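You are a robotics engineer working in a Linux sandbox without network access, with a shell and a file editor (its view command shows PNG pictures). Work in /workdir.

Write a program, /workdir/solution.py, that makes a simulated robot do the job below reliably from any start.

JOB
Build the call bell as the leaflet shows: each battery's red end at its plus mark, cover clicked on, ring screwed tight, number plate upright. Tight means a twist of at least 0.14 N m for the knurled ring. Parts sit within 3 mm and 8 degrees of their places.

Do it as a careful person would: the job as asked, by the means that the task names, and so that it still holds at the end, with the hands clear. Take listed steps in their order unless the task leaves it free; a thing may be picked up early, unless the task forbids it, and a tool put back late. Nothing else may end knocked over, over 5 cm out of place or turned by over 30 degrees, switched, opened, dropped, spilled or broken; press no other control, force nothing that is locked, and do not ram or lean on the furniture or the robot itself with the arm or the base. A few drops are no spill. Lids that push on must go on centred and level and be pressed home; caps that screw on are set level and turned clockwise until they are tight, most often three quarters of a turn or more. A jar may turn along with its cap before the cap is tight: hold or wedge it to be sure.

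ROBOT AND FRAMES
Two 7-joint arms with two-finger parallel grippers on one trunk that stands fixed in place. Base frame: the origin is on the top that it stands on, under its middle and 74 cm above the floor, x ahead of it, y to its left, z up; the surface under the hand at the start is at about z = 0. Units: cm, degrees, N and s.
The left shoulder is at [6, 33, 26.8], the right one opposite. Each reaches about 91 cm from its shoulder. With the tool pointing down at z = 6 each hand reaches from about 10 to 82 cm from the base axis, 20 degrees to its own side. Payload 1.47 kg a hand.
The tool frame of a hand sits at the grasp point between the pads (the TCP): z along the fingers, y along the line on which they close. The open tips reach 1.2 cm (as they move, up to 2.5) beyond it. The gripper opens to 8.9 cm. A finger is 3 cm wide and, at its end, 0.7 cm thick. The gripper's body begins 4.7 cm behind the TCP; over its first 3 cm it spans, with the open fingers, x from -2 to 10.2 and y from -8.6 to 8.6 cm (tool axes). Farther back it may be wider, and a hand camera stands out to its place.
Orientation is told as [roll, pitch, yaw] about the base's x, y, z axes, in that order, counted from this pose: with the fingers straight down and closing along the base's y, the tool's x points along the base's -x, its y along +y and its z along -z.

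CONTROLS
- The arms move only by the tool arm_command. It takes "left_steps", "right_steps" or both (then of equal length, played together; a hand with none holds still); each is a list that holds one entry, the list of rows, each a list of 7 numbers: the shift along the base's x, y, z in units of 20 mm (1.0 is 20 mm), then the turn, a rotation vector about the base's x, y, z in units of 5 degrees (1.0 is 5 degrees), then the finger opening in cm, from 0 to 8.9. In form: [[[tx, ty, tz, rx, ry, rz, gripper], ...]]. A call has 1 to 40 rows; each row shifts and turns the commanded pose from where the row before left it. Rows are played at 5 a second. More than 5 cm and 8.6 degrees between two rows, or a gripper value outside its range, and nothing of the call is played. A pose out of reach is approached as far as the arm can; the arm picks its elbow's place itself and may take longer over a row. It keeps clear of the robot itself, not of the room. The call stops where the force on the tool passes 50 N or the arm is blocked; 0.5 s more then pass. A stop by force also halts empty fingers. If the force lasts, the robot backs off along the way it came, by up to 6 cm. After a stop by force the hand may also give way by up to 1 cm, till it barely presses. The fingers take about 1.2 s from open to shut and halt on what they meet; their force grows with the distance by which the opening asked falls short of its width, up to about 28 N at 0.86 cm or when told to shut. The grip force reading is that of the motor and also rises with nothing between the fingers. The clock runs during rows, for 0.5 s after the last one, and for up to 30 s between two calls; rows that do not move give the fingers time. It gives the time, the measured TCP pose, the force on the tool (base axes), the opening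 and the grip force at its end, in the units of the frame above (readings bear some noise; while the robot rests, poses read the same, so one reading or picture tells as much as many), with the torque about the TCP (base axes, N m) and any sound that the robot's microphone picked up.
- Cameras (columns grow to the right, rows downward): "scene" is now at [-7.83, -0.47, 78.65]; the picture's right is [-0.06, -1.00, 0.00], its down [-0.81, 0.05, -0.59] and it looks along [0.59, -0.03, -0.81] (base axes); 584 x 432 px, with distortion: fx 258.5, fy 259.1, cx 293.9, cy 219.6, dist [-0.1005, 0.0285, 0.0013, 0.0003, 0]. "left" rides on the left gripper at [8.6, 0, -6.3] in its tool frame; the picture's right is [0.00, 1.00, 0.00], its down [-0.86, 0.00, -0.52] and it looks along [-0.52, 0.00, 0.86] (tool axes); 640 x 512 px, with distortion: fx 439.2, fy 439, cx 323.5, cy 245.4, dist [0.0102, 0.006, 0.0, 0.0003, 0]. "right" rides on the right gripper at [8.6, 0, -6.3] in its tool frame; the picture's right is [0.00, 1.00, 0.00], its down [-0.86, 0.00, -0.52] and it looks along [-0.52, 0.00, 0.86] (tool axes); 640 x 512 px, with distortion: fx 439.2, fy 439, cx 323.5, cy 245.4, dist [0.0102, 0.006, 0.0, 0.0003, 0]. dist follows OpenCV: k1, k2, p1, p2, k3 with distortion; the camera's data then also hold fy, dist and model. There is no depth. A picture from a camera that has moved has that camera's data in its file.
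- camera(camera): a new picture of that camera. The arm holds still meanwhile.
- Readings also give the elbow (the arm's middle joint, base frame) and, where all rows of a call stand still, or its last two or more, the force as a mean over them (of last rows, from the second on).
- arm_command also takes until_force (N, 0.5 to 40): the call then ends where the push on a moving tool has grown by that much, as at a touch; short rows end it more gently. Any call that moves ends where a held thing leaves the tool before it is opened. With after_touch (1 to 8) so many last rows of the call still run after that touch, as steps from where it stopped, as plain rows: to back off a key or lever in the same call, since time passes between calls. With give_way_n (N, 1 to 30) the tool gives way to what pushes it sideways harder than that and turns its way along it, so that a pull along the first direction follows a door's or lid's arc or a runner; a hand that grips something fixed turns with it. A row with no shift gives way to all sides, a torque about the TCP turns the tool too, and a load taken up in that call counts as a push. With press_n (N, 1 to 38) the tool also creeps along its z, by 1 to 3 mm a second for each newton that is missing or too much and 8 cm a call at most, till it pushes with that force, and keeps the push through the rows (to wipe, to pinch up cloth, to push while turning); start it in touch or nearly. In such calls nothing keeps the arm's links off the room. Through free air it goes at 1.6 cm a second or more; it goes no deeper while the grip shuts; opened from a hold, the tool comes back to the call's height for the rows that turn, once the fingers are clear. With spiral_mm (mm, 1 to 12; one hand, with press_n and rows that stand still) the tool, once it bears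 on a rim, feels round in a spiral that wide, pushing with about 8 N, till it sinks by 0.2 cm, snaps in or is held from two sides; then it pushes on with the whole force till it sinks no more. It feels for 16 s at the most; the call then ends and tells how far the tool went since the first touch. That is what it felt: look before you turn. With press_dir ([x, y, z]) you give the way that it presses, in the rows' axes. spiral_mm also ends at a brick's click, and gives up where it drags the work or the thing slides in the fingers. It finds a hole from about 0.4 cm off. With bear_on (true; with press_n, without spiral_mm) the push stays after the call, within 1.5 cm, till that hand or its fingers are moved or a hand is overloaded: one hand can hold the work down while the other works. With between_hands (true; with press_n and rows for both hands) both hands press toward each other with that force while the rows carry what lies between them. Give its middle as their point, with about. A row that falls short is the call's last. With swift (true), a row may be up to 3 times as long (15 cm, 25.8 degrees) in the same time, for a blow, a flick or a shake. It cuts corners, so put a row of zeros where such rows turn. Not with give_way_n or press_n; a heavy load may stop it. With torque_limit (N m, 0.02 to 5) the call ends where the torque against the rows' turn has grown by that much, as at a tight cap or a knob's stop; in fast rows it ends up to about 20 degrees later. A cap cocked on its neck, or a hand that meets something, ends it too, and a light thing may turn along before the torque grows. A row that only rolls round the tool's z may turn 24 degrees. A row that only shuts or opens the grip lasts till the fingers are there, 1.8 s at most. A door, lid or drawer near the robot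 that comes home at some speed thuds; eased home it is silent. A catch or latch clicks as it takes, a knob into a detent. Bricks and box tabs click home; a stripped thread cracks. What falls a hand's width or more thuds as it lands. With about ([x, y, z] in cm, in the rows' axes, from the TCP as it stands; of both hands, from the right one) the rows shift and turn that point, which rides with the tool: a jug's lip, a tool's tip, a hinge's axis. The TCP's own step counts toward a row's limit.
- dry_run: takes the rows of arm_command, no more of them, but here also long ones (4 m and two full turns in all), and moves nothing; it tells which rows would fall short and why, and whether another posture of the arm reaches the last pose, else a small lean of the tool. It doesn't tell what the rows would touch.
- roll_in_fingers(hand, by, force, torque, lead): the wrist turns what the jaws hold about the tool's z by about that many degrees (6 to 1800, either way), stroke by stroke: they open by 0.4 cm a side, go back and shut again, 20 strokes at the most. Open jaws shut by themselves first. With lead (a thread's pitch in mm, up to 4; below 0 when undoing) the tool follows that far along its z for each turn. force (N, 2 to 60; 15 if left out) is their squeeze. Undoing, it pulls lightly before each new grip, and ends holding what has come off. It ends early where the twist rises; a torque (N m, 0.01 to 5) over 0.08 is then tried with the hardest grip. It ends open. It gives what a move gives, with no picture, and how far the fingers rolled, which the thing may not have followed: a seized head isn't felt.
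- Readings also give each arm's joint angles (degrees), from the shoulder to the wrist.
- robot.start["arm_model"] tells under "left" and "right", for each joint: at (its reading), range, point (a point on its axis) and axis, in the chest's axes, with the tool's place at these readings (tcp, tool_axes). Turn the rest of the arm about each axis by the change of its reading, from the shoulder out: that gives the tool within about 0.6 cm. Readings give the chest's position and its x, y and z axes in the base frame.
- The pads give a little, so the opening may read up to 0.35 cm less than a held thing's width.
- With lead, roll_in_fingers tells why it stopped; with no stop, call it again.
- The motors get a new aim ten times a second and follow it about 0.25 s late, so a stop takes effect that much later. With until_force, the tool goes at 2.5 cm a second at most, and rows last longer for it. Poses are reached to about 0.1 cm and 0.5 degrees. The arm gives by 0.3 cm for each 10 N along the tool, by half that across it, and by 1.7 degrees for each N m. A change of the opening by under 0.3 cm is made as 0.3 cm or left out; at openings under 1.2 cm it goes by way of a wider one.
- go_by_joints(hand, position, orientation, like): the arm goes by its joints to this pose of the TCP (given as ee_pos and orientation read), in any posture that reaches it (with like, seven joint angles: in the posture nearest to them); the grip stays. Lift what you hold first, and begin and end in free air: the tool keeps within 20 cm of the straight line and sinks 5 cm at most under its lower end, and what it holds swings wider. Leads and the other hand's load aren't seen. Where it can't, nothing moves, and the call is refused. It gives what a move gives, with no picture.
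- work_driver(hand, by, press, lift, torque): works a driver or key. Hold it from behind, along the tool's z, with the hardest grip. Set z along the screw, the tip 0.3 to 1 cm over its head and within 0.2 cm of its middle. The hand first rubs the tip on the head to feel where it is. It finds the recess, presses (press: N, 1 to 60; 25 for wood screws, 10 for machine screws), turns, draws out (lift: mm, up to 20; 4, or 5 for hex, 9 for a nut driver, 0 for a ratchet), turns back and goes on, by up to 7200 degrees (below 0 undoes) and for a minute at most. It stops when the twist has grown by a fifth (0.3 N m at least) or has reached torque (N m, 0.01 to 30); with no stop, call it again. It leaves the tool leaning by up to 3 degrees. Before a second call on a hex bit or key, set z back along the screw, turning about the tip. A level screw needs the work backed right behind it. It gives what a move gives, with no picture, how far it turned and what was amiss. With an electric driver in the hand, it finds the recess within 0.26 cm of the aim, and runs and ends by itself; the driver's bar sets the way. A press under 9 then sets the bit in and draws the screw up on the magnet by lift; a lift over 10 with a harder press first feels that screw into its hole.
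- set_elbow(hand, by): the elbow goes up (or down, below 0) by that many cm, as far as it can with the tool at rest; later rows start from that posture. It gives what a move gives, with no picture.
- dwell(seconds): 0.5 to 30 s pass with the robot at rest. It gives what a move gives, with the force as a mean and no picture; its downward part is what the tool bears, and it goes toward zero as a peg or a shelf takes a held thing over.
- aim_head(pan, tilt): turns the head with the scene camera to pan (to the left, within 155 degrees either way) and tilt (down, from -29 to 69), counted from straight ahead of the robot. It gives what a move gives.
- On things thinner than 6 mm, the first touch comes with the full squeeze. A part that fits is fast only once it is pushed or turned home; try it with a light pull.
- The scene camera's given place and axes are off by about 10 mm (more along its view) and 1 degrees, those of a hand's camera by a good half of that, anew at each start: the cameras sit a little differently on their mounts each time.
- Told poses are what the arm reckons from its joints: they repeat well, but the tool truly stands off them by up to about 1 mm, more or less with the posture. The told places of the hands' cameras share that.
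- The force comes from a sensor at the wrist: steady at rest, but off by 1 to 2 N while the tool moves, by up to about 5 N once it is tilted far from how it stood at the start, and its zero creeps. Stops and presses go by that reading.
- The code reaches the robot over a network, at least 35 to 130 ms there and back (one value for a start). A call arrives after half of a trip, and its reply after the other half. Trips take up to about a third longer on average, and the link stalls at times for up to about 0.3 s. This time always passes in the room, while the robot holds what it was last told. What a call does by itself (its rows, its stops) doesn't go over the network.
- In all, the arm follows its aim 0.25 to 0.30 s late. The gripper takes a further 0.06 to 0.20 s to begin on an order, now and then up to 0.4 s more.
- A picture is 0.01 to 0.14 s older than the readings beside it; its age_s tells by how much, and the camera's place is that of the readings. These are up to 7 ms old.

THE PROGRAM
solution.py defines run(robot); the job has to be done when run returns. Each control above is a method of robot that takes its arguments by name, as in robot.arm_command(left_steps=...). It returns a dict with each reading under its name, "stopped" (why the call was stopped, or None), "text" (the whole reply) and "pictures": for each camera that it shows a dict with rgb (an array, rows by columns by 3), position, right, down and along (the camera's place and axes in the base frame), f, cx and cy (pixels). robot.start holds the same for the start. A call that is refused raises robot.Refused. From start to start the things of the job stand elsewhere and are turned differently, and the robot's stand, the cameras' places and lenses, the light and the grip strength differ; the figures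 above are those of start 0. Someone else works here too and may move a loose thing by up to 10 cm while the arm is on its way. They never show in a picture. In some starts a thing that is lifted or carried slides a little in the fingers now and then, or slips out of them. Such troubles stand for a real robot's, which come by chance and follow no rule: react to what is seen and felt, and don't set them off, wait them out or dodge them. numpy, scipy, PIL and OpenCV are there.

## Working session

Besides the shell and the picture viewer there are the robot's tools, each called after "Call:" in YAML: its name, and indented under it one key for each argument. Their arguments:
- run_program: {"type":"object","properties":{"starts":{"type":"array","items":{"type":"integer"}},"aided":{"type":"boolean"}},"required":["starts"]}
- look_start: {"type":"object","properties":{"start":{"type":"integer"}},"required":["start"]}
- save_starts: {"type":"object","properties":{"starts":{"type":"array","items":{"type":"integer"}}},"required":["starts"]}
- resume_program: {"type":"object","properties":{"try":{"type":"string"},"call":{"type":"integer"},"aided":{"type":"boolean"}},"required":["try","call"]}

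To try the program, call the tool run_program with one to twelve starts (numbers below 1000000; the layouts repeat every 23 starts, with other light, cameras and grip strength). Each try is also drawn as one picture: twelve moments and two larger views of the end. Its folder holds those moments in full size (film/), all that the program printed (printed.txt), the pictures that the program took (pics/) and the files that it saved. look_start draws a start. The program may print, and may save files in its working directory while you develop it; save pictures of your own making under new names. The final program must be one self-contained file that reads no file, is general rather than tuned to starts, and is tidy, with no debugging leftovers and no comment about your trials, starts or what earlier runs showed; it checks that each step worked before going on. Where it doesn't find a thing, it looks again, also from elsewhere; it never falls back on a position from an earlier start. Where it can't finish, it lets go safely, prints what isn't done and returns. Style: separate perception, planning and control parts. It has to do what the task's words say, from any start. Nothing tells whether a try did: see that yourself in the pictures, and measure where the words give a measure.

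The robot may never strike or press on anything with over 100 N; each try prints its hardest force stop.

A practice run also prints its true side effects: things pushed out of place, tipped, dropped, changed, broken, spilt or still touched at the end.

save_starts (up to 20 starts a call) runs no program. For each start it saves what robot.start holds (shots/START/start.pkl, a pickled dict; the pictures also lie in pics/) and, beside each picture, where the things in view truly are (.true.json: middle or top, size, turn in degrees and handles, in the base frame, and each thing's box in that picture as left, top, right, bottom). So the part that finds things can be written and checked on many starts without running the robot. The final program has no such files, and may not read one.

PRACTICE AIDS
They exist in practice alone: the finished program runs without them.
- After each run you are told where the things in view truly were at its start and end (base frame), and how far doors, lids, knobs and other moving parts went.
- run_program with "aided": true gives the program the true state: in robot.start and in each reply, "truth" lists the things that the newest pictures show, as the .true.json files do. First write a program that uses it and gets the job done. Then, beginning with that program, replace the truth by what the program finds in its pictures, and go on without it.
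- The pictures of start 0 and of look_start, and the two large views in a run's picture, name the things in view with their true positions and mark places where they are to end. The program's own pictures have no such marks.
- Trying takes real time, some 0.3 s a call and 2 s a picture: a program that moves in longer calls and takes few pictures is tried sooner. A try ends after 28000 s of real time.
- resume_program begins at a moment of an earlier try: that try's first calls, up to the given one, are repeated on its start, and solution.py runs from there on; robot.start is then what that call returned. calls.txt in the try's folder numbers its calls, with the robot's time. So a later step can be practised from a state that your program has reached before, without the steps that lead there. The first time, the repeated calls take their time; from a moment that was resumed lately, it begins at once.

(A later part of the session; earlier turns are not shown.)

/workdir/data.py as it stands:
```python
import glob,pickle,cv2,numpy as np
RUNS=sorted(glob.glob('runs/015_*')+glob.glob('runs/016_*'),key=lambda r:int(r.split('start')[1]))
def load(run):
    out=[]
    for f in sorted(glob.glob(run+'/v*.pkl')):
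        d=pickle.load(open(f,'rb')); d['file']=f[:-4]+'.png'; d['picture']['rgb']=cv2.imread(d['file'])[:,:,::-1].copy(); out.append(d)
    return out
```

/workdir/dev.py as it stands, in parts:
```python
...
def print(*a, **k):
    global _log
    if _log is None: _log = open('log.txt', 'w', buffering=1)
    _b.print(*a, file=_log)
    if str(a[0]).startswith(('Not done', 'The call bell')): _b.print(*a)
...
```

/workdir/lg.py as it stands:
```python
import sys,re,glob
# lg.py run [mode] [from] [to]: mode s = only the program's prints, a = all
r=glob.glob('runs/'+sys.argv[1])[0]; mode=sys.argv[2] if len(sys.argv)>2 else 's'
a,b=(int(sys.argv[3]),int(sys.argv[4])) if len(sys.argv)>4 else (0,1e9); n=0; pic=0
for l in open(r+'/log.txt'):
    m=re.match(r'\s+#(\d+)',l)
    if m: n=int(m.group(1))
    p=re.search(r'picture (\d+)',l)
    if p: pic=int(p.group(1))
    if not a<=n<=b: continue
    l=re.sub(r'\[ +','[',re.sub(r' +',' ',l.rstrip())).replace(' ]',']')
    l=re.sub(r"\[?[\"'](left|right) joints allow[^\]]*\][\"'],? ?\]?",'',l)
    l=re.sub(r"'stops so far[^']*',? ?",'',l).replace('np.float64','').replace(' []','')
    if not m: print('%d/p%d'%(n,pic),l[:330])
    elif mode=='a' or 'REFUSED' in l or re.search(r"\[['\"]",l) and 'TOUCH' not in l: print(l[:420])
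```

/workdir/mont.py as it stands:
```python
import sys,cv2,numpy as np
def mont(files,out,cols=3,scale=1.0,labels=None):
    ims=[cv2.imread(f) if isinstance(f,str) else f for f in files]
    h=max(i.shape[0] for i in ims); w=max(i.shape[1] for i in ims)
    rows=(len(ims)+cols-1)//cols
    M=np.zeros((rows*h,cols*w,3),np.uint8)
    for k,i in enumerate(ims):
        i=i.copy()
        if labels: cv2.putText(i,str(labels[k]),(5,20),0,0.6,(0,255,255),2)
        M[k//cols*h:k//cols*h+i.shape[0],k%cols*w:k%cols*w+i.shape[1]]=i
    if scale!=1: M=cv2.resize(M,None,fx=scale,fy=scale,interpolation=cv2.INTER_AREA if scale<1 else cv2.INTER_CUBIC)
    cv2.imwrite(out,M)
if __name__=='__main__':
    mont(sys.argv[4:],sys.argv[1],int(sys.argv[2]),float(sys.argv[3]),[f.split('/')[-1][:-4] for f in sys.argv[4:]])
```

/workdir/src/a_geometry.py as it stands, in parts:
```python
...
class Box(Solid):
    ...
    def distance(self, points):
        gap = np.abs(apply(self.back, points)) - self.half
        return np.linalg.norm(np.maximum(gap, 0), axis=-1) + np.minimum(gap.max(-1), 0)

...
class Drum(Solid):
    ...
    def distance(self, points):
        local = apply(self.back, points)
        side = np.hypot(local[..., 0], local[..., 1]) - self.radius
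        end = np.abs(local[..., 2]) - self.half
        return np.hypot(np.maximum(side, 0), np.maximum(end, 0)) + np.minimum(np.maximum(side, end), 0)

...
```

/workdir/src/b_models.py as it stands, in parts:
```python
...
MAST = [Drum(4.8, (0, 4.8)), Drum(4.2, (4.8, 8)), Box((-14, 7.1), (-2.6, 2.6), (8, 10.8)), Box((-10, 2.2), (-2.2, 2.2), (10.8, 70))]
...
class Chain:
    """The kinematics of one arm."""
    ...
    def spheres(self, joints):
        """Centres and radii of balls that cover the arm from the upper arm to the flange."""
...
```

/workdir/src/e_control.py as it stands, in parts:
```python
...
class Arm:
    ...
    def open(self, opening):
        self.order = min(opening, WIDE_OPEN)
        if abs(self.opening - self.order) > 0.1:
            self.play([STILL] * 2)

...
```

```bash
cd /workdir && python lg.py 021_start16 a 80 95 | cut -c1-330 | grep -v "picture\|refit\|board \[\|level"; cat > t5.py <<'E'
from lab import *
r='runs/021_start16'; st=pickle.load(open(r+'/start.pkl','rb')); ch={h:Chain(st,h) for h in('left','right')}
d=pickle.load(open(r+'/v028.pkl','rb'))['last']
print(d['left_joint angles'],d['right_joint angles'],d['left_elbow'],d['right_elbow'])
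S={h:ch[h].spheres(np.array(d[h+'_joint angles'])) for h in ch}
for h in S: print(h,S[h][0][0].round().tolist())
D=np.linalg.norm(S['left'][0][0][:,None]-S['right'][0][0],axis=2)-S['left'][1][:,None]-S['right'][1]; print(D.min(),np.unravel_index(D.argmin(),D.shape))
print('mast',(np.min([s.distance(S['right'][0][0]) for s in MAST],0)-S['right'][1]).round(1))
E
python t5.py
```

```text
 #80 t145 cpu0.1 go r [44.08, 14.88, 11.38] [-0.1, 31.0, 119.8] F [-0.7, 0.4, 0.3] Mz 0.04 w 8.88 q [63, 48, -2, 67, -25, 83, 128] dq 0
 #82 t149 cpu0.1 go r [51.08, 12.41, 14.87] [0.0, -13.1, -150.0] F [0.0, -0.3, 0.3] Mz 0.0 w 8.88 q [43, 54, 2, 47, 2, 92, 14] dq 1
83/p27 calibrate [0.93 0.8 0.82 0.9 0.74] [-0.25 0.34 -0.87 -0.63 0.69 0.2] [46.97 9.96 0.] -24.348999433526018
 #84 t151 cpu0.9 ar r [51.09, 12.4, 14.87] [0.0, -13.1, -150.1] F [0.1, -0.2, 0.2] Mz 0.0 w 5.8
 #85 go_by_joints REFUSED it found no way there; nothing moved [18.94 21.42 8.4] [76.61 26.8 -0. 105.83 0. 47.37 -28.43]
 #86 t159 cpu0.0 ar r [20.37, 21.78, 8.74] [-0.2, -0.6, -78.3] F [0.1, 0.0, -0.4] Mz 0.01 w 5.8 ['right hand out of reach, approached as far as the arm can: row 37 (row 37: the arm would meet the other arm; short by 0.7 cm and 2.0 degrees)']
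 #87 go_by_joints REFUSED it found no way there; nothing moved [18.94 21.42 8.4] [76.62 26.8 -0. 105.83 0. 47.37 151.57]
 #88 t162 cpu0.1 ar r [20.2, 21.68, 8.58] [-0.1, -0.5, -98.2] F [0.2, -0.2, -0.3] Mz 0.0 w 5.8 ['right hand out of reach, approached as far as the arm can: row 6 (row 6: the arm would meet the other arm; short by 0.1 cm and 4.0 degrees)']
 #89 t163 cpu0.0 ar r [20.18, 21.67, 8.56] [-0.1, -0.5, -98.1] F [0.1, -0.2, -0.4] Mz 0.01 w 5.8
90/p28  check battery 0.83 [0. -0.01 0. -0. 0. -0.39]
 #91 t164 cpu0.0 ar r [20.19, 21.68, 8.56] [-0.1, -0.5, -98.1] F [0.1, -0.2, -0.3] Mz 0.0 w 5.8 {'until_force': 12} ['right hand out of reach, approached as far as the arm can: row 1 (row 1: the arm would meet the other arm; short by 0.1 cm and 5.0 degrees)']
 #92 t165 cpu0.0 ar r [20.19, 21.68, 8.56] [-0.1, -0.5, -98.1] F [0.1, 0.0, -0.3] Mz 0.0 w 5.8 {'until_force': 12} ['right hand out of reach, approached as far as the arm can: row 1 (row 1: the arm would meet the other arm; short by 0.1 cm and 5.0 degrees)']
 #93 t166 cpu0.0 ar r [20.19, 21.68, 8.56] [-0.1, -0.5, -98.1] F [0.2, -0.1, -0.4] Mz 0.01 w 5.8 {'until_force': 12} ['right hand out of reach, approached as far as the arm can: row 1 (row 1: the arm would meet the other arm; short by 0.1 cm and 5.0 degrees)']
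 #94 t167 cpu0.0 ar r [20.36, 21.58, 8.88] [0.5, -0.4, -98.2] F [0.1, -0.1, -0.3] Mz 0.0 w 5.8 {'until_force': 5} ['the right forearm leant on something, up to 33 N', 'stopped in row 1 (right hand): the arm was blocked (forearm on something outside); the commanded pose is now the measured one']
 #95 t168 cpu0.0 ar r [20.33, 21.56, 8.67] [0.4, -0.4, -104.2] F [-0.1, 0.0, -0.4] Mz 0.01 w 5.8 ['right hand out of reach, approached as far as the arm can: row 2 (row 2: the arm would meet the other arm; short by 0.1 cm and 4.0 degrees)']
95/p28 battery: the fingers met something on the way down
[-60.2, -31.1, -2.6, 113.7, -1.4, 97.4, 27.5] [20.9, 58.4, 73.2, 99.4, -59.4, 71.2, 28.3] [0.51, 23.88, 54.58] [28.3, -19.1, 40.89]
left [[2.0, 26.0, 39.0], [-2.0, 20.0, 52.0], [1.0, 24.0, 55.0], [-0.0, 23.0, 62.0], [3.0, 29.0, 63.0], [6.0, 35.0, 64.0], [9.0, 41.0, 65.0], [12.0, 47.0, 66.0], [16.0, 53.0, 67.0], [19.0, 60.0, 67.0], [19.0, 60.0, 62.0], [19.0, 60.0, 57.0]]
right [[18.0, -29.0, 34.0], [29.0, -24.0, 42.0], [28.0, -19.0, 41.0], [34.0, -16.0, 45.0], [32.0, -10.0, 42.0], [30.0, -3.0, 40.0], [27.0, 3.0, 38.0], [25.0, 9.0, 36.0], [23.0, 15.0, 33.0], [20.0, 22.0, 33.0], [20.0, 22.0, 29.0], [20.0, 22.0, 24.0]]
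4.564218636522792 (np.int64(0), np.int64(9))
mast [22.6 26.9 22.1 27.6 24.  20.9 18.7 16.8 16.7 19.7 20.7 21.1]
```

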